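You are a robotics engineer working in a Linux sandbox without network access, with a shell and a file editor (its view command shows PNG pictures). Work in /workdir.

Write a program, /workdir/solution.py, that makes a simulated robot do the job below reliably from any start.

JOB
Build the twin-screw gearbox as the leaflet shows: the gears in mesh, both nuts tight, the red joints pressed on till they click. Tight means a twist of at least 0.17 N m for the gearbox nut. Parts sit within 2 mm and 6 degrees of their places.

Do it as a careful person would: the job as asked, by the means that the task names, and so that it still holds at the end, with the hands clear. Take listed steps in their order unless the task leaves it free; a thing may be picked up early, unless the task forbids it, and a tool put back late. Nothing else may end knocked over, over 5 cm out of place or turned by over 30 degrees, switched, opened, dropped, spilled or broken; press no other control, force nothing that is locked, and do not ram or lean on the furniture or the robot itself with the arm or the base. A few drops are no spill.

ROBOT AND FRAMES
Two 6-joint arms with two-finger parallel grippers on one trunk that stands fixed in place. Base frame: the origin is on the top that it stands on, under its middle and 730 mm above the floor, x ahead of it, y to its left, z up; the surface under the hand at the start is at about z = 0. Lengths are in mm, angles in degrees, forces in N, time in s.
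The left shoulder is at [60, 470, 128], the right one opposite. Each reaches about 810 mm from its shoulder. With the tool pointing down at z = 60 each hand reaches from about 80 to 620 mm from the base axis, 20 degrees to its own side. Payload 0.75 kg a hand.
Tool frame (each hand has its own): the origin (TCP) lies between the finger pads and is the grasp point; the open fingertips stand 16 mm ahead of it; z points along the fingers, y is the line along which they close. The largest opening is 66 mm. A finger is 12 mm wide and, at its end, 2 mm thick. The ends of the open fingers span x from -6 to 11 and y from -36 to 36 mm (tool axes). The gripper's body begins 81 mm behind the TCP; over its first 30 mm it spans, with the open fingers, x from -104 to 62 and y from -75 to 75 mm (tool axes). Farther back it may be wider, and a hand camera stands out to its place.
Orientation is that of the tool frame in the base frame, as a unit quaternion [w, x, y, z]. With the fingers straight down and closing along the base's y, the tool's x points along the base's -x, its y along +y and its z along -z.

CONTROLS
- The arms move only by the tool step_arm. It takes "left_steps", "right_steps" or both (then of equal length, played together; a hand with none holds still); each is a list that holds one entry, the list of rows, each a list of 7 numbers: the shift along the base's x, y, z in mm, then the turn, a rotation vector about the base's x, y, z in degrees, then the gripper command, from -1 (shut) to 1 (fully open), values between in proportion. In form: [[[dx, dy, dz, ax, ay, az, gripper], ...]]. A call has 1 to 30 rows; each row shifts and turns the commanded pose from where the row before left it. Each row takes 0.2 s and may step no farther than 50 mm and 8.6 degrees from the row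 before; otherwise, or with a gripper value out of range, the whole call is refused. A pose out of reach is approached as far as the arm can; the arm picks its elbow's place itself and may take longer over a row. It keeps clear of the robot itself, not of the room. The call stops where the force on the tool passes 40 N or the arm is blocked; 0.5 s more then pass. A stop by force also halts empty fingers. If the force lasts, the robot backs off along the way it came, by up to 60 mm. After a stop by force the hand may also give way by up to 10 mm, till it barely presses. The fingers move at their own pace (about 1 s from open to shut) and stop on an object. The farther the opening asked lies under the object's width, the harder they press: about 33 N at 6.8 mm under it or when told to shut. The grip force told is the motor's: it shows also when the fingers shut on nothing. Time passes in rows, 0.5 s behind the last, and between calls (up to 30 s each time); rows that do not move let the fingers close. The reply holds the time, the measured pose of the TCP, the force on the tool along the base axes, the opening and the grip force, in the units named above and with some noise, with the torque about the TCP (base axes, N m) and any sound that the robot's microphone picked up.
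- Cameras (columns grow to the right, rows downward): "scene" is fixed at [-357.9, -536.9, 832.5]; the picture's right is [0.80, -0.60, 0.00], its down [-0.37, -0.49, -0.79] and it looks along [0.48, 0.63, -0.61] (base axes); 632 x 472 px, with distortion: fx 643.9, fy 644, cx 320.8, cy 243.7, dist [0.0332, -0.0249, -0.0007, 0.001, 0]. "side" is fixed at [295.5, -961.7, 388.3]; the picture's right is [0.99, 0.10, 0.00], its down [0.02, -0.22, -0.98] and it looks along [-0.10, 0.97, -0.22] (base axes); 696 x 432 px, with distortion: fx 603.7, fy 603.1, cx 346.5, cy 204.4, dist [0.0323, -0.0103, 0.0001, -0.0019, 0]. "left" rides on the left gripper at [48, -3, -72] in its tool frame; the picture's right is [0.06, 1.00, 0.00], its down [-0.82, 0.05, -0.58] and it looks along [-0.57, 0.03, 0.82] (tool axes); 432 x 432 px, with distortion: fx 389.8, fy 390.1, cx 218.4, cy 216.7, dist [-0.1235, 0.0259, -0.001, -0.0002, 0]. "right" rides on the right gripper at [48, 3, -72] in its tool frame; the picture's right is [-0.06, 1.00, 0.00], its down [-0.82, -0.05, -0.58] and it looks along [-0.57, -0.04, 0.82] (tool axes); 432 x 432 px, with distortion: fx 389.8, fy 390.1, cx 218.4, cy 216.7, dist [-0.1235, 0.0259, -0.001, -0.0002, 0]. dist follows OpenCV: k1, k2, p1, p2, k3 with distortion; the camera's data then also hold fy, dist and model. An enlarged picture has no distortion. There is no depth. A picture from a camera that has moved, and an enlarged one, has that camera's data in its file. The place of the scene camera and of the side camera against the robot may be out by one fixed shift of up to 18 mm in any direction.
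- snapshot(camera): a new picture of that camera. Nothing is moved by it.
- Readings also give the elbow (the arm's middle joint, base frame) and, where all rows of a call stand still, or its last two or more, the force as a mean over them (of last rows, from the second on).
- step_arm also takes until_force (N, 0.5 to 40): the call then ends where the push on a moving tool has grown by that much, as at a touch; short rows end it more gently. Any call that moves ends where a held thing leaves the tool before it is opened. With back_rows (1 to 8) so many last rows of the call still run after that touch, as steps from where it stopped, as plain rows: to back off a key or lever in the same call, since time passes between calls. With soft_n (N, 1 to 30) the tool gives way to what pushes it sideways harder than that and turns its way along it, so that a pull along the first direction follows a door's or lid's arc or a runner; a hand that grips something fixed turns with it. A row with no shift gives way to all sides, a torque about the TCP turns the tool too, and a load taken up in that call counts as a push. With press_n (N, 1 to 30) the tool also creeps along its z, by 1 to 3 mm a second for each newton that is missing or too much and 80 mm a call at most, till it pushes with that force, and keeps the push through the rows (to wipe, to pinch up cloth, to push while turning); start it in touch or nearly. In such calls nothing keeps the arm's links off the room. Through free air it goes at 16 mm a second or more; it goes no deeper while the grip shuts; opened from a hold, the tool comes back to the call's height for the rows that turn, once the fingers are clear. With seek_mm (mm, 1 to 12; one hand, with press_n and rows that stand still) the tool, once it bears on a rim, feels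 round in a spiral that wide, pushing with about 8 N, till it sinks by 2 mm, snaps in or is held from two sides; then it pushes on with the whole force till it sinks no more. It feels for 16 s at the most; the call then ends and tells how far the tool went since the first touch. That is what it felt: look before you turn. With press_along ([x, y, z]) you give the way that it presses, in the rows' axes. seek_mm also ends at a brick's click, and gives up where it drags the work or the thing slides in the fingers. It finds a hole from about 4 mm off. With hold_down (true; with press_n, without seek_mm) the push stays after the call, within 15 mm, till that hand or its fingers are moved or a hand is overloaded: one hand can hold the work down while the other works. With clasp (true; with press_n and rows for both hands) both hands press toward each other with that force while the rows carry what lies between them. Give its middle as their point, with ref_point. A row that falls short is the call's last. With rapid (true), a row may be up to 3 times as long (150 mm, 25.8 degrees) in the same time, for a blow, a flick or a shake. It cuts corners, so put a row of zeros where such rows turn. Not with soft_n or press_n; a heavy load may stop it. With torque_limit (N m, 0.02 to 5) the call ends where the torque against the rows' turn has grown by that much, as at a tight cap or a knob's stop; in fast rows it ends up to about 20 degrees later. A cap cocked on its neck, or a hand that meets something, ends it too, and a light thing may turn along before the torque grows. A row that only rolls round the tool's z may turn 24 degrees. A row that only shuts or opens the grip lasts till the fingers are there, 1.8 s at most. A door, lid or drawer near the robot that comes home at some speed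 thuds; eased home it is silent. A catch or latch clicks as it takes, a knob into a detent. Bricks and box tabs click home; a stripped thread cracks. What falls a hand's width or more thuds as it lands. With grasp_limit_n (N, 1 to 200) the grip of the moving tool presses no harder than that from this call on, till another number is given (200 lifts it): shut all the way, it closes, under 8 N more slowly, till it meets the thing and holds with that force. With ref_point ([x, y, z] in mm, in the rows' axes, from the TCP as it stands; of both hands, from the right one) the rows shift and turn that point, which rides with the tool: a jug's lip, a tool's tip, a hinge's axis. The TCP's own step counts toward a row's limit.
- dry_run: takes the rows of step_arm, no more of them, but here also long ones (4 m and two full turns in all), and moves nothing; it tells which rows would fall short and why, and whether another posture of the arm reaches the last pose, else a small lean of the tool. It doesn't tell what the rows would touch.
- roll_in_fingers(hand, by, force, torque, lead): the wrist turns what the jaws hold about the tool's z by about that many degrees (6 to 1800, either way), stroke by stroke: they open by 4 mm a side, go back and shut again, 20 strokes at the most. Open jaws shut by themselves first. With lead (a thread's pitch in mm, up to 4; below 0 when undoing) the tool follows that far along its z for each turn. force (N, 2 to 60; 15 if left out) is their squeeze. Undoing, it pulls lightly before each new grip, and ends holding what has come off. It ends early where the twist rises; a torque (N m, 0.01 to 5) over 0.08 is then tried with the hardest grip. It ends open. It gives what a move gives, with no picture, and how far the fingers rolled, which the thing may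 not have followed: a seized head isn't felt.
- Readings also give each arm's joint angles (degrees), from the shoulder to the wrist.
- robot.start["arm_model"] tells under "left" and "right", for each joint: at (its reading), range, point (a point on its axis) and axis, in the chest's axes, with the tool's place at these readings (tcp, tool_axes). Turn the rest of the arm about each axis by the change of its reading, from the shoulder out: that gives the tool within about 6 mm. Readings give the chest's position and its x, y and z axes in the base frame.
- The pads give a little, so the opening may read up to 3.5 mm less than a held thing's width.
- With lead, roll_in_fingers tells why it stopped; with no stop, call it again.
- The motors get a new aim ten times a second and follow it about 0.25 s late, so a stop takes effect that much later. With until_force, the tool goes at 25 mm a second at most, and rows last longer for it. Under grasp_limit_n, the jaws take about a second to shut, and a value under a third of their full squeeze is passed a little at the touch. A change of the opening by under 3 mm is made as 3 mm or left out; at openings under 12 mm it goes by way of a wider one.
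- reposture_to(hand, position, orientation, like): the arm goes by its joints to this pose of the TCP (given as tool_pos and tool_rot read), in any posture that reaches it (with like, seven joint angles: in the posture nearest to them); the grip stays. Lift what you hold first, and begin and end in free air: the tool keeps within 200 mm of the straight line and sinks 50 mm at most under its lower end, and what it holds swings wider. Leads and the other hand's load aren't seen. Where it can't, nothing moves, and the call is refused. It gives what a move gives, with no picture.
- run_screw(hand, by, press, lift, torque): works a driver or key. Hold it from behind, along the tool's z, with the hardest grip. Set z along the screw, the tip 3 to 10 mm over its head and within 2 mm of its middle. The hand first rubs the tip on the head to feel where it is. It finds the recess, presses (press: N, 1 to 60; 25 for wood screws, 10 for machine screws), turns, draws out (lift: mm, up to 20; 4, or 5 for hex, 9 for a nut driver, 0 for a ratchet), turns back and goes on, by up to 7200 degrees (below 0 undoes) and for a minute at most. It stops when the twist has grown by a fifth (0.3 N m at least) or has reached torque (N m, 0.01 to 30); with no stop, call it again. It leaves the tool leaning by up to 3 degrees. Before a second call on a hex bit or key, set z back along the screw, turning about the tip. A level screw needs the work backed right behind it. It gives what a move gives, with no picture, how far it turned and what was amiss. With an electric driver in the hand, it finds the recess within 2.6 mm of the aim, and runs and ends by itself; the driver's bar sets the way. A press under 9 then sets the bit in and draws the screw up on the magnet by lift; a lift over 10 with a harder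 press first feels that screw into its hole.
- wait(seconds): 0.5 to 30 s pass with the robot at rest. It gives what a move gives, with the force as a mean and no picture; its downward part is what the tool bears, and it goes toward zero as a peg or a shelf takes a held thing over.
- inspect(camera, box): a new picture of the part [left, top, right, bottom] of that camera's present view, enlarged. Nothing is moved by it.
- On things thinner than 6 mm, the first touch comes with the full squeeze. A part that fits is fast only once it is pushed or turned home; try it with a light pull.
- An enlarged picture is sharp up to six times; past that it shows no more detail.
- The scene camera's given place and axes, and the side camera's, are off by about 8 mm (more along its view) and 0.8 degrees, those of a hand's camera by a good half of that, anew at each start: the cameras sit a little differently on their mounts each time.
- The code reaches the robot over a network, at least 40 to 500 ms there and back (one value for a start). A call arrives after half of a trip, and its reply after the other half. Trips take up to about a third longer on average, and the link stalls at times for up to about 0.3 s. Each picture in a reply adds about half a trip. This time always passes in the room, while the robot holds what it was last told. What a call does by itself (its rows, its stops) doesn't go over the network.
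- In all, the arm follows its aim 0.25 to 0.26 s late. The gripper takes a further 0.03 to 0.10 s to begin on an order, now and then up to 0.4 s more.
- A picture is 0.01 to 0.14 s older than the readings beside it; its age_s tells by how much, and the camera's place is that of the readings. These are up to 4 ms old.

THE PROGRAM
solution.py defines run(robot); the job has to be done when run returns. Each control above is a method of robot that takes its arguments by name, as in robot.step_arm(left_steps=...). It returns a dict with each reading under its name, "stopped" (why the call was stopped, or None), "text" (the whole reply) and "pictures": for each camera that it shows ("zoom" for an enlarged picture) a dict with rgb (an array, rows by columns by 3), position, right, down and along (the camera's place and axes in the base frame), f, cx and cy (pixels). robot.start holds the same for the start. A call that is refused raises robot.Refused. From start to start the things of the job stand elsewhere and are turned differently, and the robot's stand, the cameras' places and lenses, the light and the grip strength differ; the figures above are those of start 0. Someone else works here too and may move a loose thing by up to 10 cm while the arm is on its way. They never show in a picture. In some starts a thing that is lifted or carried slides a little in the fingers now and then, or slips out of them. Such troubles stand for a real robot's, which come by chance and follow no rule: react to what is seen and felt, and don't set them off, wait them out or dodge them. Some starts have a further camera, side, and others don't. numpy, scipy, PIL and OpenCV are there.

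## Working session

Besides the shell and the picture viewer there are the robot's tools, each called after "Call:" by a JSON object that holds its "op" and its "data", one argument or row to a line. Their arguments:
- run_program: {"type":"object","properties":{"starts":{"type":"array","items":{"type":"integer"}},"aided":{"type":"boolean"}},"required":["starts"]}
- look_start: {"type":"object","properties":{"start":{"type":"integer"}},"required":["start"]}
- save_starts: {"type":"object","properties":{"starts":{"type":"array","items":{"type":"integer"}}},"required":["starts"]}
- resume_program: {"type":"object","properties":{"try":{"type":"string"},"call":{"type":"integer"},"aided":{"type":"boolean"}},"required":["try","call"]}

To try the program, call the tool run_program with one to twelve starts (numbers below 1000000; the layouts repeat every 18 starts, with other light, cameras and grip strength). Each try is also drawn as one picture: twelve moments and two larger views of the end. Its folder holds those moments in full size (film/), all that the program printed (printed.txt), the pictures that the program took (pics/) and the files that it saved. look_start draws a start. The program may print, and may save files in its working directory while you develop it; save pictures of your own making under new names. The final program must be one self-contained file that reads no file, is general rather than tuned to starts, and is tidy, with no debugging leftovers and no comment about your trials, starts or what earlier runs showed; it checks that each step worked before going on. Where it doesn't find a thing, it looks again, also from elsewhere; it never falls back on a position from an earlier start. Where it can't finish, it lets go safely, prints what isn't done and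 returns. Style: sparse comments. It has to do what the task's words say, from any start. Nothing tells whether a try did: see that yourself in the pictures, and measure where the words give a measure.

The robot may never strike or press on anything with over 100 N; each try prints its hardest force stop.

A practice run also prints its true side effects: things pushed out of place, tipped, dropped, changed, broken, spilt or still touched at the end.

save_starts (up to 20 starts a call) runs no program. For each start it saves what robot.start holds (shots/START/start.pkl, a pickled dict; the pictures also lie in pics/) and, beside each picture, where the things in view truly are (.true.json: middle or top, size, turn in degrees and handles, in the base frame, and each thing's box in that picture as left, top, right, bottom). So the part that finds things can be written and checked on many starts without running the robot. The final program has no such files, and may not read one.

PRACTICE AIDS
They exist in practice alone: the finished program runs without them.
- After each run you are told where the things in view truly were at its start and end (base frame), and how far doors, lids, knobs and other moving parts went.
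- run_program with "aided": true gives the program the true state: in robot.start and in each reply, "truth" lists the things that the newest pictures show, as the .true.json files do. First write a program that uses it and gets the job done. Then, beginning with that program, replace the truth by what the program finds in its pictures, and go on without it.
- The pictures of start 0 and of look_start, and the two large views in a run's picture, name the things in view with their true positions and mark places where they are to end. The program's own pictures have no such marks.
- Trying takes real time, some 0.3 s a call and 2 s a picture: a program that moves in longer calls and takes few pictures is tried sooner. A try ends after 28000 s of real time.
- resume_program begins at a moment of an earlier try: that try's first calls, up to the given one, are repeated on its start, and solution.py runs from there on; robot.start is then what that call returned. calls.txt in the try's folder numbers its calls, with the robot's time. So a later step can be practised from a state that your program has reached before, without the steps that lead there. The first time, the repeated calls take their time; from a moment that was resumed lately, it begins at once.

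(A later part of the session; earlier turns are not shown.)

```bash
cd /workdir && cat src/c_shapes.py src/e_table.py src/f_plan.py
```

```text
# ---------------------------------------------------------------- the shapes of things

TIP, PAD = 16.0, 4.0    # the fingertips' z and their middle's x in the tool frame
PLATE, HOLES, PINS, STUDS = 74.0, 42.0, 10.5, 84.0


def finger_section(side, back):
    return [(x, side * y, TIP - back) for x in (PAD + 5.05 + 0.204 * back, PAD - 5.05 - 0.32 * back)
            for y in (0.078 * back, 1.5 + 0.42 * back)]


def finger_shape(side):
    tip, root = finger_section(side, 0), finger_section(side, 70)
    return Shape(lines=[(tip[0], tip[2]), (tip[0], tip[1]), *zip(tip[:3], root)], blocks=[tip + root])


def rectangle(x, y, z, corner):
    return [((s * x, corner - y, z), (s * x, y - corner, z)) for s in (-1, 1)] + \
           [((corner - x, s * y, z), (x - corner, s * y, z)) for s in (-1, 1)]


def base_shape():
    rings, rods = [], []
    blocks = [box_corners((-26, -98, PLATE - 6), (26, 98, PLATE)), box_corners((-40, -108, 0), (40, 108, 8))]
    for s in (-1, 1):
        rings += [(0, s * HOLES, PLATE, 6.5, 0), (0, s * PINS, 81.4, 5.5, 0), (0, s * PINS, 99, 2.2, 0),
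                  (0, s * STUDS, 122.2, 1.9, 0), (0, s * STUDS, PLATE, 2.8, 0)]
        rods += [(0, s * PINS, PLATE, 81.4, 5.5), (0, s * PINS, 81.4, 98.3, 2.85), (0, s * STUDS, PLATE, 121.4, 2.8)]
        blocks.append(box_corners((-22, s * 78, 8), (22, s * 95, PLATE - 6)))
    return Shape(rectangle(26, 98, PLATE, 4) + rectangle(40, 108, 8, 4), rings, rods, [(0, 0, 20, PLATE - 6, 16)], blocks)


def teeth(count, z, flank):
    """The outline of a gear's face; a flank is a list of (radius, half thickness) from root to tip."""
    tooth = [(r, -t, z) for r, t in flank] + [(r, t, z) for r, t in flank[::-1]]
    lines = [line for line in itertools.pairwise(tooth) if norm(np.subtract(*line)) > 0.1]
    return [apply(turn(Z, 360 * k / count), line) for k in range(count) for line in lines]


def turned(rods, rings, drums=(), lines=()):
    """A round part from its rods and drums (z0, z1, radius) and its rings (z, radius, depth under the face)."""
    return Shape(lines, *([(0, 0, *item) for item in items] for items in (rings, rods, drums)))


def bar_shape():
    holes = [(s * x, 0, 8, r, 0) for s in (-1, 1) for x, r in ((HOLES, 6.25), (STUDS, 3.6))]
    return Shape(rectangle(97, 13, 7.8, 5) + rectangle(97, 13, 0.2, 5), holes, blocks=[box_corners((-97, -13, 0.2), (97, 13, 7.8))])


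def lying(height, lean=90):
    return shift(0, 0, height) @ turn(Y, lean)


class Kind:
    """A kind of part. Its frame lies in its lower end as built in, with z up.

    tint and area tell it from others; rests are the ways it can lie on the table, the likeliest first;
    the fingers hold it at z = grip, where it is `width` wide; its looks repeat after `period` degrees.
    """

    def __init__(self, name, shape, size, tint, area, rests, grip, width, period=0, two_way=False):
        self.name, self.shape, self.tint, self.area = name, shape, np.array(tint), area
        self.grip, self.width, self.period, self.two_way = grip, width, period, two_way
        self.radius, self.height = size
        self.toothless = Shape((), shape.rings, shape.rods, shape.drums) if 0 < period < 90 else shape
        self.middle = np.array([0, 0, self.height / 2])
        self.rests = [shift(*-apply(rest, self.middle)[:2], 0) @ rest for rest in rests]
        rims = [(r * np.cos(a), r * np.sin(a), z) for _, _, z0, z1, r in shape.drums for z in (z0, z1) for a in np.arange(8) * 45 * RAD]
        self.corners = np.array(rims or [(x, y, z) for x in np.linspace(-97, 97, 9) for y in (-13, 13) for z in (0, 8)])


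FINGERS = {side: finger_shape(side) for side in (-1, 1)}
BASE = base_shape()
UPRIGHT = np.eye(4)
BUSH = Kind(
    'bush', turned([(0.6, 7.3, 5.97), (7.3, 14.7, 8.5)], [(0.6, 5.97, 0), (7.3, 8.5, 0), (14.7, 8.5, 0), (15, 4, 0), (14.2, 3.2, 0.8),
                                                         (0, 4, 0), (0.8, 3.2, -0.8)]),
    (8.5, 15), (0.46, -0.34, -0.3), 350, [UPRIGHT, lying(15, 180), lying(8.5)], 12, 17)
LARGE_GEAR = Kind(
    'large gear', turned([(1, 14, 3), (24, 31.4, 7), (32, 63, 3)], [(1, 3, 0), (24, 7, 0), (31.4, 7, 0), (32, 6.4, 0), (63, 3, 0), (64, 2, 0)],
                         [(14, 24, 20.8)], teeth(28, 24, [(19.05, 1.35), (20.85, 0.91), (22.3, 0.3)]) + teeth(28, 14, [(21, 0.9), (22.3, 0.3)])),
    (22.3, 64), (0.19, 0.07, 0.25), 1700, [UPRIGHT, lying(1.6, 36), lying(44, 121)], 46, 6, 360 / 28)
SMALL_GEAR = Kind(
    'small gear', turned([], [(11, 3.96, 0), (10.2, 3.16, 0.8), (11, 8.65, 0), (0, 3.96, 0)], [(0, 11, 10.5)],
                         teeth(14, 11, [(8.65, 1), (10.5, 0.86), (11.88, 0.28)]) + teeth(14, 0, [(10.7, 0.86), (11.88, 0.28)])),
    (11.9, 11), (0.23, -0.21, -0.1), 490, [UPRIGHT, lying(11.7)], 6.5, 23.3, 360 / 14, True)
SLEEVE = Kind(
    'sleeve', turned([(0.2, 27.7, 7.47)], [(0, 7.47, 0), (27.7, 7.47, 0), (28.1, 4.15, 0), (27.2, 3.33, 0.9), (0, 4.15, 0)]),
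    (7.5, 28), (0.09, 0.10, -1.24), 340, [UPRIGHT, lying(7.5)], 18, 15, 0, True)
BAR = Kind('bar', bar_shape(), (97, 8), (-0.25, 0.66, -0.4), 5000, [shift(0, 0, 13), UPRIGHT], 4, 26, 180, True)
NUT = Kind(
    'nut', turned([(0, 4, 7)], [(0, 7, 0), (13, 3.3, 0), (0, 3.3, 0)], [(4, 13, 12.1)],
                  [line for z in (4, 13) for line in teeth(30, z, [(12.03, 1.26), (12.6, 0)])]),
    (12.5, 13), (0.15, 0.15, 0.2), 560, [UPRIGHT, lying(13, 180), lying(12.4)], 8, 25, 12)
JOINT = Kind(
    'joint', turned([(0.3, 14.5, 7.5), (16, 19, 4.3), (20.5, 29, 7.5)],
                    [(0, 4, 0), (0.8, 3.16, -0.8), (0.3, 7.5, 0), (12, 7.5, 0), (16, 6, 0), (19, 6, 0), (29, 7.5, 0), (30, 6.5, 0)],
                    [(14.5, 16, 6), (19, 20.5, 6), (29, 30, 6.5)]),
    (7.5, 30), (0.96, 0.02, -0.75), 650, [lying(7.5), UPRIGHT, lying(30, 180)], 24.5, 15)
KINDS, GEARS = [BUSH, LARGE_GEAR, SMALL_GEAR, SLEEVE, BAR, NUT, JOINT], [LARGE_GEAR, SMALL_GEAR]
OTHER_TINTS = np.array([(0.33, -0.17, 0.05), (0.37, -0.05, -1.05)])    # wood, brown plugs


# ---------------------------------------------------------------- the table and what lies on it

def colours(rgb):
    """Each pixel's redness, blueness and brightness against the green table's, as logarithms."""
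    r, g, b = np.log(cv2.GaussianBlur(rgb.astype(np.float32), (0, 0), 0.8) + 8).transpose(2, 0, 1)
    features = np.dstack([r - g, b - g, g])
    green = (2 * g - r - b > 0.14) & (g > np.log(45))
    if green.mean() < 0.03:
        return None
    return features - np.median(features[green], axis=0)


def table_mask(tint):
    return (np.hypot(tint[..., 0], tint[..., 1]) < 0.11) & (abs(tint[..., 2] + 0.1) < 0.6)


def finger_mask(view):
    mask = np.zeros(view.size[::-1], np.uint8)
    for side, (_, T) in zip(FINGERS, view.fingers):
        corners = view.project(apply(T, finger_section(side, 0) + finger_section(side, 55)))
        cv2.fillConvexPoly(mask, cv2.convexHull(corners.clip(-5000, 5000).astype(np.int32)), 1)
    return cv2.dilate(mask, np.ones((7, 7))) > 0


CELL = 5.0
GRID = np.stack(np.meshgrid(np.arange(-250, 850, CELL), np.arange(-650, 950, CELL), indexing='ij'), -1)
STAND = Shape(drums=[(60, 470, -50, 92, 106), (60, -470, -50, 92, 106), (0, 0, -50, 62, 54)])    # the robot's own feet
UNDER_STAND = STAND.distance(np.pad(GRID.reshape(-1, 2), ((0, 0), (0, 1)))).reshape(GRID.shape[:2]) < 15


def from_above(view, image, height=0):
    """The image's values at the grid's cells; nan where it does not show them."""
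    points = np.dstack([GRID, np.full(GRID.shape[:2], height)])
    pixels = view.project(points).astype(np.float32)
    image = np.where(finger_mask(view), np.nan, image).astype(np.float32)
    out = cv2.remap(image, pixels, None, cv2.INTER_NEAREST, borderValue=np.nan)
    return np.where(np.linalg.norm(points - view.camera[:3, 3], axis=2) < 800, out, np.nan)


def distance_inside(mask):
    return cv2.distanceTransform(mask.astype(np.uint8), cv2.DIST_L2, 5) * CELL


def find_base(view):
    """The fit of the gearbox's base in a picture of the table, and the pose it was fitted from; or None."""
    tint = colours(view.rgb)
    if tint is None:
        return None
    covered = from_above(view, table_mask(tint), 45) == 0
    depth = cv2.GaussianBlur(distance_inside(covered), (0, 0), 2)
    found = []
    for i, j in zip(*np.nonzero((depth >= cv2.dilate(depth, np.ones((9, 9)))) & (depth > 20) & (depth < 85))):
        near = GRID[(depth > 0.6 * depth[i, j]) & (np.linalg.norm(GRID - GRID[i, j], axis=2) < 110)]
        along = np.linalg.eigh(np.cov(near.T))[1][:, 1]
        guess = shift(*near.mean(0), 0) @ turn(Z, wrap(heading(along) - 90, 180))
        seen = fit([view], [Body(BASE, guess)], spread((22, 22, 18), (3, 3, 7)), about=apply(guess, (0, 0, 45)), tries=24)
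        if seen.count > 90:
            found.append((seen, guess))
    best = max(found, key=lambda f: f[0].score, default=None)
    return best if best and best[0].score > 0.5 else None


def disc(radius):
    return cv2.getStructuringElement(cv2.MORPH_ELLIPSE, (2 * int(radius) + 1,) * 2)


def spot_parts(view, tint):
    """(merit, kind, place) for each patch that has a part's colour and size and lies on the table."""
    table, free = table_mask(tint), ~finger_mask(view)
    free[:3], free[-3:], free[:, :3], free[:, -3:] = False, False, False, False
    tints, scale = np.r_[[kind.tint for kind in KINDS], OTHER_TINTS], np.array([1, 1, 0.2], np.float32)
    nearest = np.argmin([(((tint - t) * scale) ** 2).sum(2) for t in tints], 0)
    nearest[nearest == KINDS.index(NUT)] = KINDS.index(LARGE_GEAR)
    spots = []
    for mask in [~table] + [~table & (nearest == k) for k in range(len(KINDS))]:
        mask = cv2.morphologyEx(cv2.morphologyEx(np.uint8(mask & free), cv2.MORPH_OPEN, disc(1)), cv2.MORPH_CLOSE, disc(2))
        count, labels, stats, centres = cv2.connectedComponentsWithStats(mask)
        for label in range(1, count):
            eye, (left, top, wide, high, area) = view.camera[:3, 3], stats[label]
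            mm = norm(view.on_plane(centres[label], 12) - eye) / view.f
            if not 130 < area * mm ** 2 < 11000 or mm * view.f > 650:
                continue
            window = np.s_[max(top - 25, 0):top + high + 25, max(left - 25, 0):left + wide + 25]
            blob = np.uint8(labels[window] == label)
            around = cv2.dilate(blob, disc(3 + 7 / mm)) > cv2.dilate(blob, disc(1 + 3 / mm))
            whole = free[window][cv2.dilate(blob, disc(2)) > 0].all()
            misses = np.linalg.norm((np.median(tint[window][blob > 0], 0) - tints) * scale, axis=1)
            misses[:len(KINDS)] += [0.12 * np.log(area * mm ** 2 / kind.area) ** 2 * (kind is not BAR) for kind in KINDS]
            bare = (table & free)[window][around].mean()
            if misses.argmin() < len(KINDS) and misses.min() < 0.25:
                kind = KINDS[misses.argmin()]
                if 0.33 < area * mm ** 2 / kind.area < 2.6 and (bare > 0.25 if kind is BAR else bare > 0.45 and whole):
                    place = view.on_plane(centres[label], min(0.7 * kind.height, 22) + 12 * (kind is BAR))
                    spots.append((bare * (1 - 3 * misses.min()) * (1 if whole else 0.3), kind, place * (1, 1, 0)))
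    kept = []
    for spot in sorted(spots, key=lambda spot: -spot[0]):
        if all(norm(spot[2] - other[2]) > (100 if spot[1] is other[1] is BAR else min(other[1].radius, 24) + 4) for other in kept):
            kept.append(spot)
    return kept


class Part:
    """A loose part: its pose on the table, or while it is carried its hold, the pose in the tool frame."""

    def __init__(self, kind, place, merit):
        self.kind, self.merit, self.hold, self.troubles = kind, merit, None, 0
        self.pose = shift(place) @ kind.rests[0]

    @property
    def place(self):
        return apply(self.pose, self.kind.middle) * (1, 1, 0)

    @property
    def body(self):
        return Body(self.kind.shape, self.pose)


def footprint(points, margin):
    mask = np.zeros(GRID.shape[:2], np.uint8)
    cv2.fillConvexPoly(mask, cv2.convexHull(np.int32(np.rint((points[:, :2] - GRID[0, 0]) / CELL))[:, ::-1].copy()), 1)
    return distance_inside(mask == 0) <= margin


def cells(points):
    return tuple(np.rint((points[..., :2] - GRID[0, 0]) / CELL).clip(0, np.array(GRID.shape[:2]) - 1).astype(int).T)


class Scene:
    """What is known of the table: the base with the parts built in, the loose parts, and where it is bare."""

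    def __init__(self):
        self.base, self.mounted, self.parts = None, [], []
        self.bare, self.gaps = np.zeros(GRID.shape[:2], bool), {}
        self.walls = np.array([[-190, -600], [640, 555.0]])    # corners of the space known to be free of walls

    def assembly(self, base=None):
        base = self.base if base is None else base
        return [] if base is None else [Body(BASE, base)] + [Body(kind.toothless, base @ T) for kind, T in self.mounted]

    def take_in(self, view):
        tint = colours(view.rgb)
        if tint is None:
            return
        bare = from_above(view, cv2.erode(np.uint8(table_mask(tint)), disc(1))) == 1
        bare = cv2.morphologyEx(np.uint8(bare), cv2.MORPH_OPEN, disc(1)) > 0
        self.bare |= bare
        self.gaps = {}
        wide = distance_inside(self.bare) > 25
        if wide.any():
            self.walls[1, 1] = max(self.walls[1, 1], GRID[wide][:, 1].max() + 10)
        unmatched = list(self.parts)
        for merit, kind, place in spot_parts(view, tint):
            if (abs(apply(inv(self.base), place)[:2]) < (36, 104)).all() or norm(place) < 70:
                continue
            twins = [part for part in unmatched if part.kind is kind and norm(part.place - place) < 1.2 * kind.radius + 15]
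            if twins:
                part = min(twins, key=lambda part: norm(part.place - place))
                unmatched.remove(part)
                if merit > 0.6 * part.merit:
                    part.pose = shift(place - part.place) @ part.pose
                part.merit = max(part.merit, merit)
            else:
                self.parts.append(Part(kind, place, merit))
        gone = distance_inside(bare)
        self.parts = [part for part in self.parts if part not in unmatched or gone[cells(part.place)] < 12]

    def take_away(self, part):
        self.parts.remove(part)
        if part.kind is not BAR:
            self.bare |= footprint(apply(part.pose, part.kind.corners), 6)
        self.gaps = {}

    def put(self, part):
        self.parts.append(part)
        self.gaps = {}

    def gap_maps(self, spare):
        """For each cell how far it is to what covers the table: to anything, to wide things and to very wide ones.

        Wide things may stand tall; the very wide ones are the leaflets, which lean back.
        """
        if spare not in self.gaps:
            free = self.bare | UNDER_STAND | footprint(apply(self.base, box_corners((-40, -108, 0), (40, 108, 0))), 15)
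            if spare:
                free |= footprint(apply(spare.pose, spare.kind.corners), 20 + 0.2 * spare.kind.height)
            depth = distance_inside(~free)
            leaning = distance_inside(depth < 80) - np.maximum(depth, 80)
            upright = distance_inside((depth < 42) | (leaning < -20)) - 42
            self.gaps[spare] = distance_inside(free) - CELL / 2, upright, leaning
        return self.gaps[spare]

    def distance(self, points, spare=None):
        """How far the points are from everything but the table and the spare part."""
        gap = np.minimum(points[:, :2] - self.walls[0], self.walls[1] - points[:, :2]).min(1)
        for shape, T in self.assembly() + [part.body for part in self.parts if part is not spare and part.merit > 0.5]:
            near = np.linalg.norm(points - T[:3, 3], axis=1) < (230 if shape in (BASE, BAR.shape) else 140)
            if near.any():
                gap[near] = np.minimum(gap[near], shape.distance(apply(inv(T), points[near])))
        if self.bare.any():
            cell, z = cells(points), points[:, 2]
            for distances, slope, height in zip(self.gap_maps(spare), (0, 0, 0.55), (22, 115, 270)):
                gap = np.minimum(gap, np.maximum((distances[cell] + slope * z) / np.hypot(1, slope), z - height))
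        return gap


# ---------------------------------------------------------------- choosing poses and ways

def tool_turn(yaw, tilt=0):
    """Fingers down; a tilt above 0 points them toward the camera's side."""
    return turn(Z, yaw) @ DOWN @ turn(Y, tilt)


HAND = np.array([(54, 0, -80, 15), (0, -55, -100, 24), (0, 0, -100, 28), (0, 55, -100, 24), (-88, 0, -128, 28),
                 (-62, 0, -123, 25), (-34, 0, -114, 25), (0, 0, -145, 38), (0, 0, -200, 42)], float)
FINGER_POINTS = np.array([[[*np.add(a, b) / 2, 0.12 * back] for back in (0, 4, 9, 16, 25, 37, 52, 70)
                           for a, b in itertools.combinations_with_replacement(finger_section(side, back), 2)]
                          for side in (-1, 1)])
FINGER_POINTS[..., 3] *= 0.3
MAST = np.array([(12, 0, 60), (-133, 0, 545)], float)

Choice = namedtuple('Choice', 'cost posture tag')


def hand_balls(width):
    return np.vstack([HAND] + [points + (0, side * width / 2, 0, 0) for side, points in zip((-1, 1), FINGER_POINTS)])


def to_segment(points, a, b):
    share = ((points - a) @ (b - a) / ((b - a) @ (b - a))).clip(0, 1)
    return np.linalg.norm(points - a - np.outer(share, b - a), axis=1)


def likeness(A, B):
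    return np.exp(-(norm(A[:3, 3] - B[:3, 3]) / 70) ** 2 - (norm(A[:3, :3] - B[:3, :3]) / 0.7) ** 2)


class Planner:
    """Chooses postures and ways that keep the arms clear of the scene."""

    def __init__(self, scene):
        self.scene = scene
        self.mishaps = []    # tool poses at which the present step has failed

    def room(self, arm, postures, width=None, spare=None, loaded=True):
        """The least gap between the arm and anything else at each of the postures, up to 60 mm.

        With a width, the hand is at work: its fingers may come closer, and their gaps count threefold.
        """
        width, closeness = (arm.width, 1) if width is None else (width, 3)
        hand, open_hand = hand_balls(width), hand_balls(66)[1:]
        load = apply(arm.load.hold, arm.load.kind.corners) if arm.load and loaded else np.zeros((0, 3))
        radii = np.r_[hand[:, 3], np.zeros(len(load)), np.full(5, 38)]
        balls, gaps = [], []
        for q in postures:
            T, _, joints = arm.chain(q)
            balls.append(np.r_[apply(T, np.r_[hand[:, :3], load]), np.linspace(joints[2], joints[4], 5)])
            T, _, joints = arm.linkage.chain(q)
            read = apply(T, open_hand[:, :3])
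            own = np.min([STAND.distance(read), to_segment(read, *MAST) - 22, to_segment(read, *joints[1:3]) - 46], 0)
            gaps.append(min((own - open_hand[:, 3]).min() - 5, (balls[-1][:len(HAND), 2] - HAND[:, 3]).min()))
        balls = np.vstack(balls)
        gap = np.minimum(self.scene.distance(balls, spare), to_segment(balls, *MAST) - 18)
        gap = (gap.reshape(len(postures), -1) - radii) * np.where(radii < 5, closeness, 1)
        return np.minimum(gap.min(1), gaps).clip(None, 60)

    def best_posture(self, arm, choices, wanted, rise=0, then=lambda tag: 0, limit=np.inf, **options):
        """Of (cost, tool pose, tag) choices the cheapest that has room and is in reach, also from `rise` above.

        `then` gives the cost of what has to follow a choice; none that costs `limit` or more is taken.
        """
        best = Choice(limit, None, None)
        choices = [(cost + sum(8 * likeness(T, mishap) for mishap in self.mishaps), T, tag) for cost, T, tag in choices]
        for cost, T, tag in sorted(choices, key=lambda choice: choice[0]):
            if cost >= best.cost:
                break
            q = arm.joints_for(T)
            above = arm.joints_for(shift(0, 0, rise) @ T, q) if rise and q is not None else q
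            if above is None:
                continue
            gap = self.room(arm, [q], **options)[0]
            stretch = max(0, 47 - q[2], 38 - above[2]) * 1.5 if rise else max(0, 26 - q[2])
            cost += max(0, wanted - gap) / wanted * 10 + max(0, abs(q[5]) - 110) / 20 + stretch / 3
            if gap > 0 and cost < best.cost:
                best = min(best, Choice(cost + then(tag), above, tag), key=lambda choice: choice.cost)
        return best if best.cost < limit else None

    def raised(self, arm, q, height):
        """A posture like q with the tool at least at that height, drawn in as far as that needs."""
        T = arm.chain(q)[0]
        inward = unit((arm.shoulder - T[:3, 3]) * (1, 1, 0))
        for back in (0, 20, 40, 70, 100, 140, 180, -40, -80, -130):
            higher = arm.joints_for(shift(Z * max(0, height - T[2, 3]) + inward * back) @ T, q)
            if higher is not None and higher[2] > 25 and higher[1] > -15:
                return higher
        return q

    def travel(self, arm, goal):
        """Goes to a posture by the lowest way that has room."""
        ends = self.room(arm, [arm.q, goal]).clip(None, 22) - 2
        best = None
        for height in (0, 110, 150, 190, 230, 270, 320):
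            way = [arm.q, self.raised(arm, arm.q, height), self.raised(arm, goal, height), goal] if height else [arm.q, goal]
            steps = np.vstack([np.linspace(a, b, int((abs(b - a) / (2.5, 2.5, 3, 6, 6, 10)).max()) + 2) for a, b in zip(way, way[1:])])
            places = np.array([arm.linkage.chain(q)[0][:3, 3] for q in steps])
            away = np.linalg.norm(places[:, None] - places[[0, -1]], axis=2)
            spare = (self.room(arm, steps) - np.minimum((ends + 0.1 * away).min(1), 20)).min()
            if not best or spare > best[0]:
                best = spare, way
            if spare >= 0:
                break
        arm.follow(best[1][1:])

    def aimed(self, arm, target, distance, T):
        """The tool's pose, turned like T, from which its camera has the target well in view."""
        camera = T @ arm.mount
        return shift(target - apply(camera, distance * unit((0, -0.14, 1)))) @ T

    def blind(self, arm, T, target):
        """The share of the target's surroundings that the base hides from the camera at a tool pose."""
        eye, points = apply(T, arm.mount[:3, 3]), target + box_corners((-12, -12, 0), (12, 12, 10))
        if self.scene.base is None:
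            return 0
        to_base = inv(self.scene.base)
        return BASE.hides(apply(to_base, points), apply(to_base, eye), 1).mean()

    def viewpoint(self, arm, target, distance, avoid=None, best_tilt=30):
        """A posture for a look at the target; `avoid` is a place from which it has been looked at."""
        choices = []
        for yaw, tilt, share in itertools.product(range(0, 360, 30), (30, 15, 0, -15), (1, 0.8, 1.3)):
            T = self.aimed(arm, target, distance * share, tool_turn(yaw, tilt))
            cost = abs(best_tilt - tilt) / 5 + 15 * abs(1 - share) + angle_between(T[:3, 0], arm.tool[:3, 0]) / 45
            if avoid is not None:
                cost += max(0, 1 - norm(apply(T, arm.mount[:3, 3]) - avoid) / (0.6 * distance)) * 12
            choices.append((cost + 25 * self.blind(arm, T, target), T, None))
        return self.best_posture(arm, choices, 40)

    def park(self, arm):
        swing = 15 * np.sign(arm.shoulder[1]) * (arm.name == 'left')
        self.travel(arm, arm.joints_for(turn(Z, -swing, arm.shoulder) @ shift(*arm.shoulder[:2] + (250, 0), 320) @ DOWN))
```

```bash
cd /workdir && cat dbg.py exp3.py exp7.py ck.sh mk.sh; cat t_plan.py; ls; ls runs
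```

```text
# ======== development wrapper
import pickle, sys, time, traceback, os, io, base64, zlib
np.set_printoptions(precision=2, suppress=True, linewidth=200)
FITS, MOVES, TEXTS, _fit, _send = [], [], [], fit, Arm.send
def _who(n=2):
    f = sys._getframe(n); out = []
    while f and len(out) < 3 and f.f_code.co_name != 'run':
        if f.f_code.co_name[0] != '<': out.append(f.f_code.co_name)
        f = f.f_back
    return '<'.join(out)
def _names():
    return {id(BASE): 'base', **{id(k.toothless): k.name + '-' for k in KINDS}, **{id(k.shape): k.name for k in KINDS}, **{id(s): 'finger' for s in FINGERS.values()}}
PICS = {}
def fit(views, bodies, modes, others=(), about=None, tries=8):
    r = _fit(views, bodies, modes, others, about, tries)
    N = _names(); pack = lambda bs, M=np.eye(4): [(N.get(id(s), '?'), M @ T) for s, T in bs]
    for v in views:
        if not hasattr(v, 'n'):
            v.n = len(PICS); PICS[v.n] = dict(jpg=cv2.imencode('.png', v.rgb)[1], f=v.f, c=v.centre, camera=v.camera, fingers=[T for _, T in v.fingers], call=CALLS[0])
    FITS.append(dict(who=_who(), views=[v.n for v in views], bodies=pack(bodies, r.motion), start=pack(bodies), others=pack(others), score=r.score, count=r.count, modes=modes, about=about))
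    return r
def _dsend(self, commands, stride=36, **o):
    q0, c0 = self.q, self.command
    r = _send(self, commands, stride, **o)
    MOVES.append(dict(arm=self.name, who=_who(), q0=q0, c0=c0, commands=commands, q=self.q, stopped=r, force=self.force, o=o, call=CALLS[0], bearing=self.bearing(self.q)))
    return r
Arm.send = _dsend
CALLS = [0]
class Counting:
    def __init__(self, robot): self._r = robot; self.start = robot.start; self.Refused = robot.Refused; self.clock = 0
    def __getattr__(self, n):
        def call(**k):
            CALLS[0] += 1
            r = getattr(self._r, n)(**k); self.clock = r.get("clock", self.clock)
            TEXTS.append((CALLS[0], n, {a: b for a, b in k.items() if 'steps' not in a}, r['text']))
            extra = {a: r[a] for a in r if 'sound' in a or 'heard' in a}
            if extra or r.get('stopped'): say('   !', n, r.get('stopped'), extra)
            return r
        return call
SAY = open('say.txt', 'w')
def say(*a): print('[%d]' % CALLS[0], *[round(float(x), 2) if isinstance(x, (float, np.floating)) else x for x in a], flush=True, file=SAY)
class _P(pickle.Pickler):
    def persistent_id(s, o):
        if isinstance(o, Kind): return 'K' + o.name
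        if isinstance(o, Counting): return 'robot'
        if isinstance(o, type) and o.__name__ in globals() and globals()[o.__name__] is o: return 'C' + o.__name__
    def reducer_override(s, o):
        if type(o).__name__ in ('Builder', 'Arm', 'Scene', 'Part', 'Linkage'): return object.__new__, (type(o),), o.__dict__
        return NotImplemented
K = [0]
def checkpoint(B, k, step=None):
    if k == 'fin': k = K[0] + .5
    B.scene.gaps = {}
    f = io.BytesIO()
    for a in B.arms: a.reply = None; a.lens = {**a.lens, 'rgb': np.zeros_like(a.lens['rgb'])}
    _P(f).dump((B, k, CALLS[0])); open('ck_%04.1f_%d.pkl' % (k, CALLS[0]), 'wb').write(zlib.compress(f.getvalue()))
def restore(robot, blob):
    class U(pickle.Unpickler):
        def persistent_load(s, p): return robot if p == 'robot' else globals()[p[1:]] if p[0] == 'C' else {k.name: k for k in KINDS}[p[1:]]
    B, k, CALLS[0] = U(io.BytesIO(zlib.decompress(base64.b64decode(blob)))).load()
    B.mishaps = []
    for a in B.arms: a.sense = np.sign(a.linkage.axes[5] @ a.linkage.tool[:3, 2])
    return B, k
_main = experiment if 'experiment' in globals() else run
EXTRA = {}
def run(robot):
    robot = Counting(robot)
    try: _main(robot)
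    except BaseException: traceback.print_exc(limit=-2, file=sys.stdout)
    pickle.dump(dict(fits=FITS, moves=MOVES, pics=PICS, texts=TEXTS, **EXTRA), open('log.pkl', 'wb'))
    print('calls', CALLS[0], 'clock', robot.clock, 'cpu %.0f' % time.process_time())


def experiment(robot):
    if 'BLOB' in globals(): B,k0=restore(robot,BLOB)
    else:
        B=Builder(robot);B.persist(B.survey);k0=0
    for k,step in list(enumerate(leaflet()))[int(k0):]:
        K[0]=k
        if k0==k+.5:
            B.persist(B.tighten if step.kind is NUT else B.press, step);B.scene.mounted.append((step.kind,step.seat));continue
        checkpoint(B,k)
        B.build(step)
    B.park(B.working)
def _stands(self):
    arm=self.arm
    def yaw():
        r=arm.robot.inspect(camera=arm.name,box=[150,80,290,220]);t=r['truth'];t=t['things'] if isinstance(t,dict) else t
        return [(x['yaw'],x['centre'][2]) for x in t if x['name']=='gearbox nut' and x['centre'][2]>50]
    say('truth',arm.robot.inspect(camera=arm.name,box=[150,80,290,220])['truth'])
    for rep in range(2):
        for k in range(36):
            arm.send([arm.command+arm.sense*WRIST*(1 if k<24 else 2)])
            say('step',k,arm.roll,self.twist(),yaw(),arm.width,arm.reply[arm.name+'_finger_force'],self.error[:3],arm.force)
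            if arm.width<20 or norm(self.error[:2])>4: break
        arm.relax();arm.set_opening(36);say('open',yaw())
        self.hold=shift(4,0,0)@self.hold;self.regrip(-1.5)
    raise SystemExit
Tightening.stands_twist=_stands
#!/bin/sh
# ck.sh RUN NAME : append a checkpoint to solution.py
f=$(ls runs/$1/ck_$2.pkl | head -1); echo $f
echo "BLOB='$(base64 -w0 $f)'" >> solution.py; wc -c solution.py
#!/bin/sh
cat src/*.py "$@" > solution.py
python3 -c "import ast;ast.parse(open('solution.py').read())"
from dev import *
import time
import dev
def say(*a): OUT.append(a)
dev.say=say
KN={'bronze bush':BUSH,'large gear':LARGE_GEAR,'small gear':SMALL_GEAR,'spacer sleeve':SLEEVE,'bearing bar':BAR,'gearbox nut':NUT,'drive joint':JOINT}
def truth(s):
    th={}
    for f in glob.glob(f'shots/{s}/pics/*.true.json'):
        for t in json.load(open(f))['things']: th[(t['name'],tuple(t['centre']))]=t
    return list(th.values())
def world(s):
    class R: pass
    r=R();r.start=pickle.load(open(f'shots/{s}/start.pkl','rb'));B=Builder(r);th=truth(s);sc=B.scene
    sc.base=shift(*BASES[s],0);sc.bare[:]=((GRID>(-100,-600))&(GRID<(620,640))).all(2)
    if s==16: sc.walls[1,1]=700
    for t in th:
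        if t['name'] in KN:
            k=KN[t['name']];p=Part(k,np.array([*t['centre'][:2],0]),1);p.pose=shift(*t['centre'][:2],0)@turn(Z,t['yaw'])@k.rests[1 if k is LARGE_GEAR and t['tilt']>20 else 0];sc.parts.append(p)
            sc.bare&=~footprint(apply(p.pose,k.corners),8)
    sc.bare&=~footprint(apply(sc.base,box_corners((-40,-108,0),(40,108,0))),10)
    return B
if __name__=='__main__':
  BASES=pickle.load(open('bases.pkl','rb'))
  for s in map(int,sys.argv[1:]):
    B=world(s);line=[];t0=time.time()
    for step in leaflet():
        OUT=[]
        try:
            st=B.seatings(step);taker=st[0][1];near=taker.shoulder*(1,.55,0)+200*X
            part=min([p for p in B.scene.parts if p.kind is step.kind],key=lambda p:norm(p.place-near));txt=''
            for moves in range(4):
                g,d=B.plan(part,st,6+10*moves+6*(step.kind is JOINT));txt+='%s%+.0f(%.0f)'%(g.arm.name[0].upper(),OUT[-1][-2],OUT[-1][5])
                if d: break
                part.pose=B.best_rest(g.arm,taker,part,g.hold).tag;B.scene.gaps={};txt+='>'
        except Failed as e: txt='FAIL '+str(e)
        except ValueError: line.append('none');continue
        B.scene.take_away(part);B.scene.mounted.append((step.kind,step.seat));line.append(step.kind.name[:2]+':'+txt.replace('L+0','').replace('L-0',''))
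    print(s,BASES[s],'%.0fs'%(time.time()-t0),' '.join(line),flush=True)
basecases.pkl
bases.pkl
body.pkl
ck.sh
dbg.py
dev.py
exp1.py
exp2.py
exp3.py
exp4.py
exp5.py
exp6.py
exp7.py
explib.py
fing.pkl
fric.pkl
logs.py
mk.sh
mont.py
old
pics
runs
shots
show_truth.py
solution.py
src
start0
survey_data.py
t_bar.py
t_base.py
t_blob.py
t_body.py
t_body2.py
t_body3.py
t_cal.py
t_dist.py
t_exam.py
t_f0.py
t_fake.py
t_fing.py
t_fric.py
t_j.py
t_moves.py
t_plan.py
t_play.py
t_play2.py
t_sag.py
t_shape.py
t_spot.py
t_text.py
t_x.py
v0.py
vs.pkl
vs2.pkl
002_start0
003_start0
004_start0
005_start0
006_start0
007_start0
007_start1
007_start7
007_start9
008_start0
008_start1
008_start16
008_start8
009_start1
009_start10
009_start12
009_start16
009_start6
010_start0
010_start10
010_start6
011_start0
011_start10
012_start0
013_start10
014_start0
015_start0
015_start1
015_start10
016_start0
017_start0
018_start0
018_start1
018_start10
019_start0
019_start1
019_start10
020_start0
020_start1
020_start10
021_start0
```

View /workdir/start0/pics/000_scene.png

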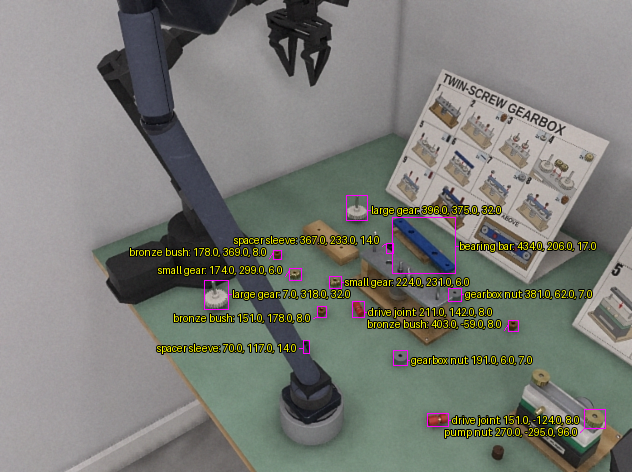

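```bash
cd /workdir && cat runs/021_start0/say.txt | cut -c1-220 | tail -110
```

```text
[371]   base 0.63 576 [ 0.76 -0.34  0.14 -0.78  0.28 -0.07]
[371]   measured 6.1 0.79 [-0.2   0.82  5.5   0.61 -0.13 -0.33]
[375]   regrip [-0.6  -0.31 -1.42 -0.35  0.46 -0.15] 23.0
[377]   rolled 5.24 -154.39 [ 0.06 -0.27  2.62] [-0.4 -0.8  7.6] 0.05 23.0
[388]   regrip [-0.26 -0.35 -0.63 -0.16 -0.15 -0.24] 23.4
[390]   rolled 4.38 -154.76 [-0.29 -0.16  3.13] [ 1.7 -1.   3.7] 0.01 23.4
[395]   regrip [-0.44 -0.02 -1.11 -0.32 -0.15 -0.01] 23.4
[397]   rolled 3.52 -154.56 [-0.42 -0.07  2.7 ] [ 0.1 -1.7  0.8] 0.04 23.4
[406]   regrip [-0.53 -0.21 -0.23 -0.08  0.09  0.04] 23.4
[408]   rolled 2.66 -153.91 [-0.41 -0.02  3.2 ] [ 3.  -6.2  0.2] 0.09 23.4
[414]   regrip [-0.41 -0.28 -1.3   0.    0.05  0.02] 23.4
[416]   rolled 1.8 -154.86 [-0.04 -0.05  0.07] [ 1.3 -2.1  3.9] 0.01 23.0
[424]   regrip [-0.51  0.15 -2.68 -0.17  0.16  0.2 ] 23.0
[426]   rolled 0.94 -154.52 [-0.46  0.04 -0.76] [-3.3  3.8 -5.8] 0.06 23.0
[436]   regrip [-0.41  0.52 -1.64  0.49 -0.09 -0.04] 23.0
[437]   rolled 0.6 32.31 [-0.21  0.2  -1.12] [-1.2  3.3  3.1] 0.04 23.0
[441]   rolled 0.08 -155.19 [-0.66  0.58 -1.81] [-1.1  2.4  2.2] 0.08 23.0
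[449]   regrip [-0.71  0.08 -0.59 -0.08  0.08 -0.09] 23.0
[450]    ! step_arm stopped in row 11 (left hand): the torque grew by the amount asked; the commanded pose is now the measured one {}
[450]   rolled 0.03 135.06 [-0.67  0.08 -0.11] [-3.5  8.7 -0.3] -0.12 23.0
[451] truth [{'name': 'bronze bush', 'centre': [290.0, 152.0, 75.0], 'size': [17.0, 17.0, 15.0], 'yaw': -68.0, 'tilt': 0, 'foot_top_z': [67.0, 82.0]}, {'name': 'bronze bush', 'centre': [290.0, 68.0, 75.0], 'size': [17.0,
[453] step 0 -135.2 0.06 [(-123.0, 116.0)] 23.0 33.7 [-0.66  0.2  -0.23] [-0.9  0.   0.7]
[455] step 1 -134.73 0.15 [(-124.0, 116.0)] 23.0 32.9 [-0.69  0.21 -0.24] [ 0.5 -2.7  1.2]
[457] step 2 -133.39 0.21 [(-125.0, 116.0)] 23.0 33.2 [-0.72  0.22 -0.24] [ 0.8 -2.   1.7]
[459] step 3 -132.69 0.12 [(-125.0, 116.0)] 23.0 33.2 [-0.7   0.16 -0.19] [-3.2  3.7  0.2]
[461] step 4 -131.71 0.2 [(-126.0, 116.0)] 23.0 33.2 [-0.71  0.3  -0.22] [ 0.6 -2.3  0.6]
[463] step 5 -130.99 0.14 [(-127.0, 116.0)] 23.0 32.6 [-0.71  0.29 -0.22] [ 1.1 -2.9  0.9]
[465] step 6 -129.72 0.15 [(-127.0, 116.0)] 23.0 32.7 [-0.71  0.17 -0.3 ] [ 0.3 -2.3  1.4]
[467] step 7 -128.86 0.13 [(-128.0, 116.0)] 23.0 33.0 [-0.72  0.05 -0.28] [-3.9  5.6 -0.8]
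[469] step 8 -127.79 0.17 [(-128.0, 116.0)] 23.0 33.2 [-0.73  0.08 -0.31] [-1.9  3.6  0.5]
[471] step 9 -126.55 0.15 [(-128.0, 116.0)] 23.0 33.1 [-0.62  0.18 -0.21] [-2.9  3.7 -0.6]
[473] step 10 -125.8 0.15 [(-129.0, 116.0)] 23.0 32.7 [-0.61  0.18 -0.31] [-0.1 -0.7 -0.2]
[475] step 11 -124.48 0.21 [(-129.0, 116.0)] 23.0 33.0 [-0.63  0.24 -0.37] [ 3.2 -5.6  2.5]
[477] step 12 -123.77 0.14 [(-130.0, 116.0)] 23.0 33.4 [-0.66  0.15 -0.28] [-3.1  4.4  0.7]
[479] step 13 -122.8 0.14 [(-130.0, 116.0)] 23.0 32.8 [-0.65  0.15 -0.28] [-3.4  6.1 -0.8]
[481] step 14 -121.89 0.21 [(-131.0, 116.0)] 23.0 32.9 [-0.67  0.19 -0.31] [-2.5  5.5 -0.4]
[483] step 15 -121.13 0.23 [(-131.0, 116.0)] 23.0 32.7 [-0.66  0.19 -0.21] [-2.7  5.6  0.3]
[485] step 16 -119.77 0.21 [(-132.0, 116.0)] 23.0 33.1 [-0.67  0.07 -0.2 ] [-2.3  4.4  0.7]
[487] step 17 -119.01 0.2 [(-133.0, 116.0)] 23.0 32.6 [-0.68  0.11 -0.23] [-3.   5.6  0. ]
[489] step 18 -117.95 0.25 [(-133.0, 116.0)] 23.0 33.2 [-0.69  0.19 -0.31] [ 2.3 -5.5  3.3]
[491] step 19 -117.19 0.26 [(-134.0, 116.0)] 23.0 33.0 [-0.68  0.19 -0.31] [ 0.5 -1.5  1.7]
[493] step 20 -115.95 0.26 [(-134.0, 116.0)] 23.0 33.2 [-0.81  0.05 -0.28] [ 0.6 -2.2  1.6]
[495] step 21 -115.14 0.25 [(-135.0, 116.0)] 23.0 32.9 [-0.8  -0.01 -0.33] [ 1.7 -2.5  1.6]
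[497] step 22 -114.09 0.31 [(-136.0, 116.0)] 23.0 33.5 [-0.81 -0.03 -0.31] [ 0.3 -3.7  1.9]
[499] step 23 -113.24 0.26 [(-137.0, 116.0)] 23.0 32.0 [-0.88 -0.01 -0.33] [ 0.6 -3.8  2.1]
[501] step 24 -111.44 0.27 [(-138.0, 116.0)] 23.0 32.4 [-0.99 -0.19 -0.27] [ 2.2 -4.4  1.9]
[503] step 25 -109.47 0.3 [(-139.0, 116.0)] 23.0 33.1 [-0.97 -0.39 -0.17] [-2.7  4.1  0.3]
[505] step 26 -107.58 0.35 [(-140.0, 116.0)] 23.0 33.0 [-1.21 -0.46 -0.19] [-2.9  4.  -0.4]
[507] step 27 -105.77 0.36 [(-141.0, 116.0)] 23.0 33.3 [-1.27 -0.6  -0.16] [ 2.6 -3.5  1.8]
[509] step 28 -103.54 0.31 [(-142.0, 116.0)] 23.0 32.8 [-1.22 -0.63 -0.12] [-0.2 -1.1 -0.3]
[511] step 29 -101.63 0.41 [(-143.0, 116.0)] 23.0 32.6 [-1.39 -0.78 -0.09] [ 2.9 -7.6  3.2]
[513] step 30 -99.78 0.31 [(-144.0, 116.0)] 23.0 33.2 [-1.6  -0.89 -0.08] [ 2.8 -6.6  3.6]
[515] step 31 -97.25 0.31 [(-144.0, 116.0)] 23.0 32.7 [-2.06 -1.28  0.  ] [-0.2 -1.1  1.9]
[517] step 32 -95.03 0.24 [(-145.0, 116.0)] 23.4 32.8 [-2.48 -1.39  0.01] [-0.8  0.3  0.4]
[519] step 33 -92.87 0.23 [(-145.0, 116.0)] 23.0 33.1 [-2.71 -1.46 -0.12] [-4.5  4.9 -0.2]
[521] step 34 -90.34 0.15 [(-145.0, 116.0)] 23.0 33.3 [-3.24 -1.53 -0.15] [-4.   5.6 -0.3]
[523] step 35 -88.6 0.13 [(-145.0, 116.0)] 22.7 32.9 [-3.77 -1.75 -0.25] [-3.7  5.  -0.2]
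[526] open [(-145.0, 116.0)]
[531]   regrip [-0.35  0.    0.9   0.    0.02 -0.46] 23.0
[533] step 0 -155.0 0.1 [(-145.0, 116.0)] 23.0 32.8 [-0.38  0.07 -0.67] [-4.6  8.6  0.2]
[535] step 1 -154.45 0.16 [(-146.0, 116.0)] 23.0 33.0 [-0.28  0.03 -0.53] [-4.6  6.6  0.3]
[537] step 2 -153.32 0.19 [(-146.0, 116.0)] 23.0 33.1 [-0.37  0.06 -0.56] [-3.2  3.5  0.3]
[539] step 3 -152.73 0.16 [(-146.0, 116.0)] 23.0 32.6 [-0.33  0.09 -0.6 ] [-4.5  7.   0.5]
[541] step 4 -151.8 0.26 [(-146.0, 116.0)] 23.0 33.1 [-0.39  0.05 -0.56] [-3.   3.6 -1.1]
[543] step 5 -150.84 0.24 [(-146.0, 116.0)] 23.0 33.1 [-0.35  0.05 -0.56] [-3.1  4.6 -0.1]
[545] step 6 -150.03 0.25 [(-147.0, 116.0)] 23.0 32.8 [-0.29  0.05 -0.56] [-4.   6.5  0.3]
[547] step 7 -148.81 0.25 [(-147.0, 116.0)] 23.0 32.8 [-0.29 -0.02 -0.49] [-3.9  5.5  0.4]
[549] step 8 -148.01 0.28 [(-148.0, 116.0)] 23.0 33.1 [-0.34 -0.02 -0.49] [-4.2  4.5 -0.3]
[551] step 9 -147.01 0.28 [(-148.0, 116.0)] 23.0 33.2 [-0.41 -0.15 -0.76] [-3.2  6.   0. ]
[553] step 10 -146.09 0.28 [(-148.0, 116.0)] 23.0 32.9 [-0.48 -0.08 -0.82] [-4.2  4.8 -0.8]
[555] step 11 -145.15 0.3 [(-149.0, 116.0)] 23.0 32.5 [-0.44 -0.11 -0.89] [ 0.9 -2.3  3.1]
[557] step 12 -144.27 0.33 [(-149.0, 116.0)] 23.0 33.0 [-0.39 -0.2  -0.79] [-3.3  4.2 -0.1]
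[559] step 13 -143.37 0.29 [(-150.0, 116.0)] 23.0 32.9 [-0.47 -0.16 -0.83] [-4.2  7.   0.1]
[561] step 14 -142.48 0.3 [(-150.0, 116.0)] 23.0 33.1 [-0.42 -0.15 -0.73] [-4.5  7.5 -0.6]
[563] step 15 -141.44 0.33 [(-151.0, 116.0)] 23.0 33.3 [-0.48 -0.05 -0.83] [-0.3 -3.   2.7]
[565] step 16 -140.55 0.3 [(-151.0, 116.0)] 23.4 32.8 [-0.43 -0.14 -0.73] [-5.1  7.   0.2]
[567] step 17 -139.23 0.25 [(-151.0, 116.0)] 23.4 32.9 [-0.45 -0.14 -0.8 ] [-0.3  0.9  1.6]
[569] step 18 -138.51 0.31 [(-152.0, 116.0)] 23.4 32.9 [-0.49 -0.14 -0.8 ] [ 0.1 -0.1  0.8]
[571] step 19 -137.26 0.33 [(-152.0, 116.0)] 23.4 32.8 [-0.56  0.11 -0.43] [-5.6 10.1 -0.1]
[573] step 20 -136.45 0.28 [(-153.0, 116.0)] 23.4 33.3 [-0.6   0.22 -0.63] [ 2.7 -5.7  5. ]
[575] step 21 -135.06 0.27 [(-153.0, 116.0)] 23.4 32.7 [-0.6   0.08 -0.57] [ 2.9 -5.5  7.4]
[577] step 22 -134.4 0.36 [(-153.0, 116.0)] 23.4 33.0 [-0.54 -0.   -0.57] [-0.7  2.9 -0.3]
[579] step 23 -133.03 0.23 [(-154.0, 116.0)] 23.4 33.1 [-0.64  0.16 -0.6 ] [-0.5 -0.1  0.3]
[581] step 24 -131.15 0.3 [(-154.0, 116.0)] 23.4 33.0 [-0.52  0.16 -0.57] [-0.5 -1.1  1.2]
[583] step 25 -129.03 0.27 [(-154.0, 116.0)] 23.4 33.3 [-0.36  0.12 -0.48] [-0.4 -1.8  0.9]
[585] step 26 -126.76 0.2 [(-154.0, 116.0)] 23.4 33.2 [-0.29  0.34 -0.54] [-0.6 -0.1  0.7]
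[587] step 27 -124.39 0.19 [(-155.0, 116.0)] 23.4 32.8 [-0.22  0.58 -0.51] [ 1.8 -3.4  1. ]
[589] step 28 -122.04 0.13 [(-155.0, 116.0)] 23.4 32.3 [-0.39  0.18 -0.54] [ 0.8 -1.9  1.1]
[591] step 29 -120.29 0.15 [(-155.0, 116.0)] 23.0 32.9 [-0.27  0.43 -0.54] [ 0.6 -1.1 -0.1]
[593] step 30 -118.5 0.18 [(-155.0, 116.0)] 23.0 32.8 [-0.16  0.69 -0.54] [ 1.6 -3.7  2.3]
[595] step 31 -116.8 0.22 [(-155.0, 116.0)] 23.0 32.5 [-0.06  0.8  -0.58] [ 1.  -3.6  2.8]
[597] step 32 -114.95 0.3 [(-155.0, 116.0)] 23.0 32.9 [ 0.19  1.02 -0.64] [ 2.3 -5.   3.6]
[599] step 33 -113.33 0.32 [(-155.0, 116.0)] 23.0 32.7 [ 0.21  1.08 -0.74] [ 3.3 -7.   4.3]
[601] step 34 -110.85 0.24 [(-155.0, 116.0)] 23.0 32.5 [ 0.58  1.21 -0.65] [-1.6  2.6  0.1]
[603] step 35 -109.19 0.26 [(-155.0, 116.0)] 23.0 33.0 [ 0.82  1.48 -0.65] [-1.1  2.6  0.2]
[606] open [(-156.0, 116.0)]
[614]   regrip [-0.44 -0.82  1.91  0.24  0.07 -0.38] 23.0
```

```bash
cd /workdir && grep -l roll_in runs/*/calls.txt; ls runs/021_start0 runs/020_start0 | head -70; cat runs/021_start0/printed.txt | tail -30; grep -n "roll_in" *.py old/* | cut -c1-250
```

```text
runs/015_start0/calls.txt
runs/020_start0:
calls.txt
ck_00.0_47.pkl
ck_01.0_85.pkl
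ck_02.0_108.pkl
ck_03.0_161.pkl
ck_04.0_187.pkl
ck_05.0_217.pkl
ck_06.0_262.pkl
ck_07.0_287.pkl
ck_08.0_314.pkl
ck_09.0_338.pkl
ck_09.5_367.pkl
ck_10.0_567.pkl
ck_10.5_591.pkl
ck_11.0_843.pkl
ck_12.0_904.pkl
film
film.png
log.pkl
pics
printed.txt
solution.py

runs/021_start0:
calls.txt
film
film.png
log.pkl
pics
printed.txt
say.txt
solution.py
Traceback (most recent call last):
  File "solution.py", line 1666, in run
    tight = stopped and self.stands_twist()
                        ~~~~~~~~~~~~~~~~~^^
  File "solution.py", line 1837, in _stands
    raise SystemExit
SystemExit
calls 614 clock 1149.8 cpu 4
```

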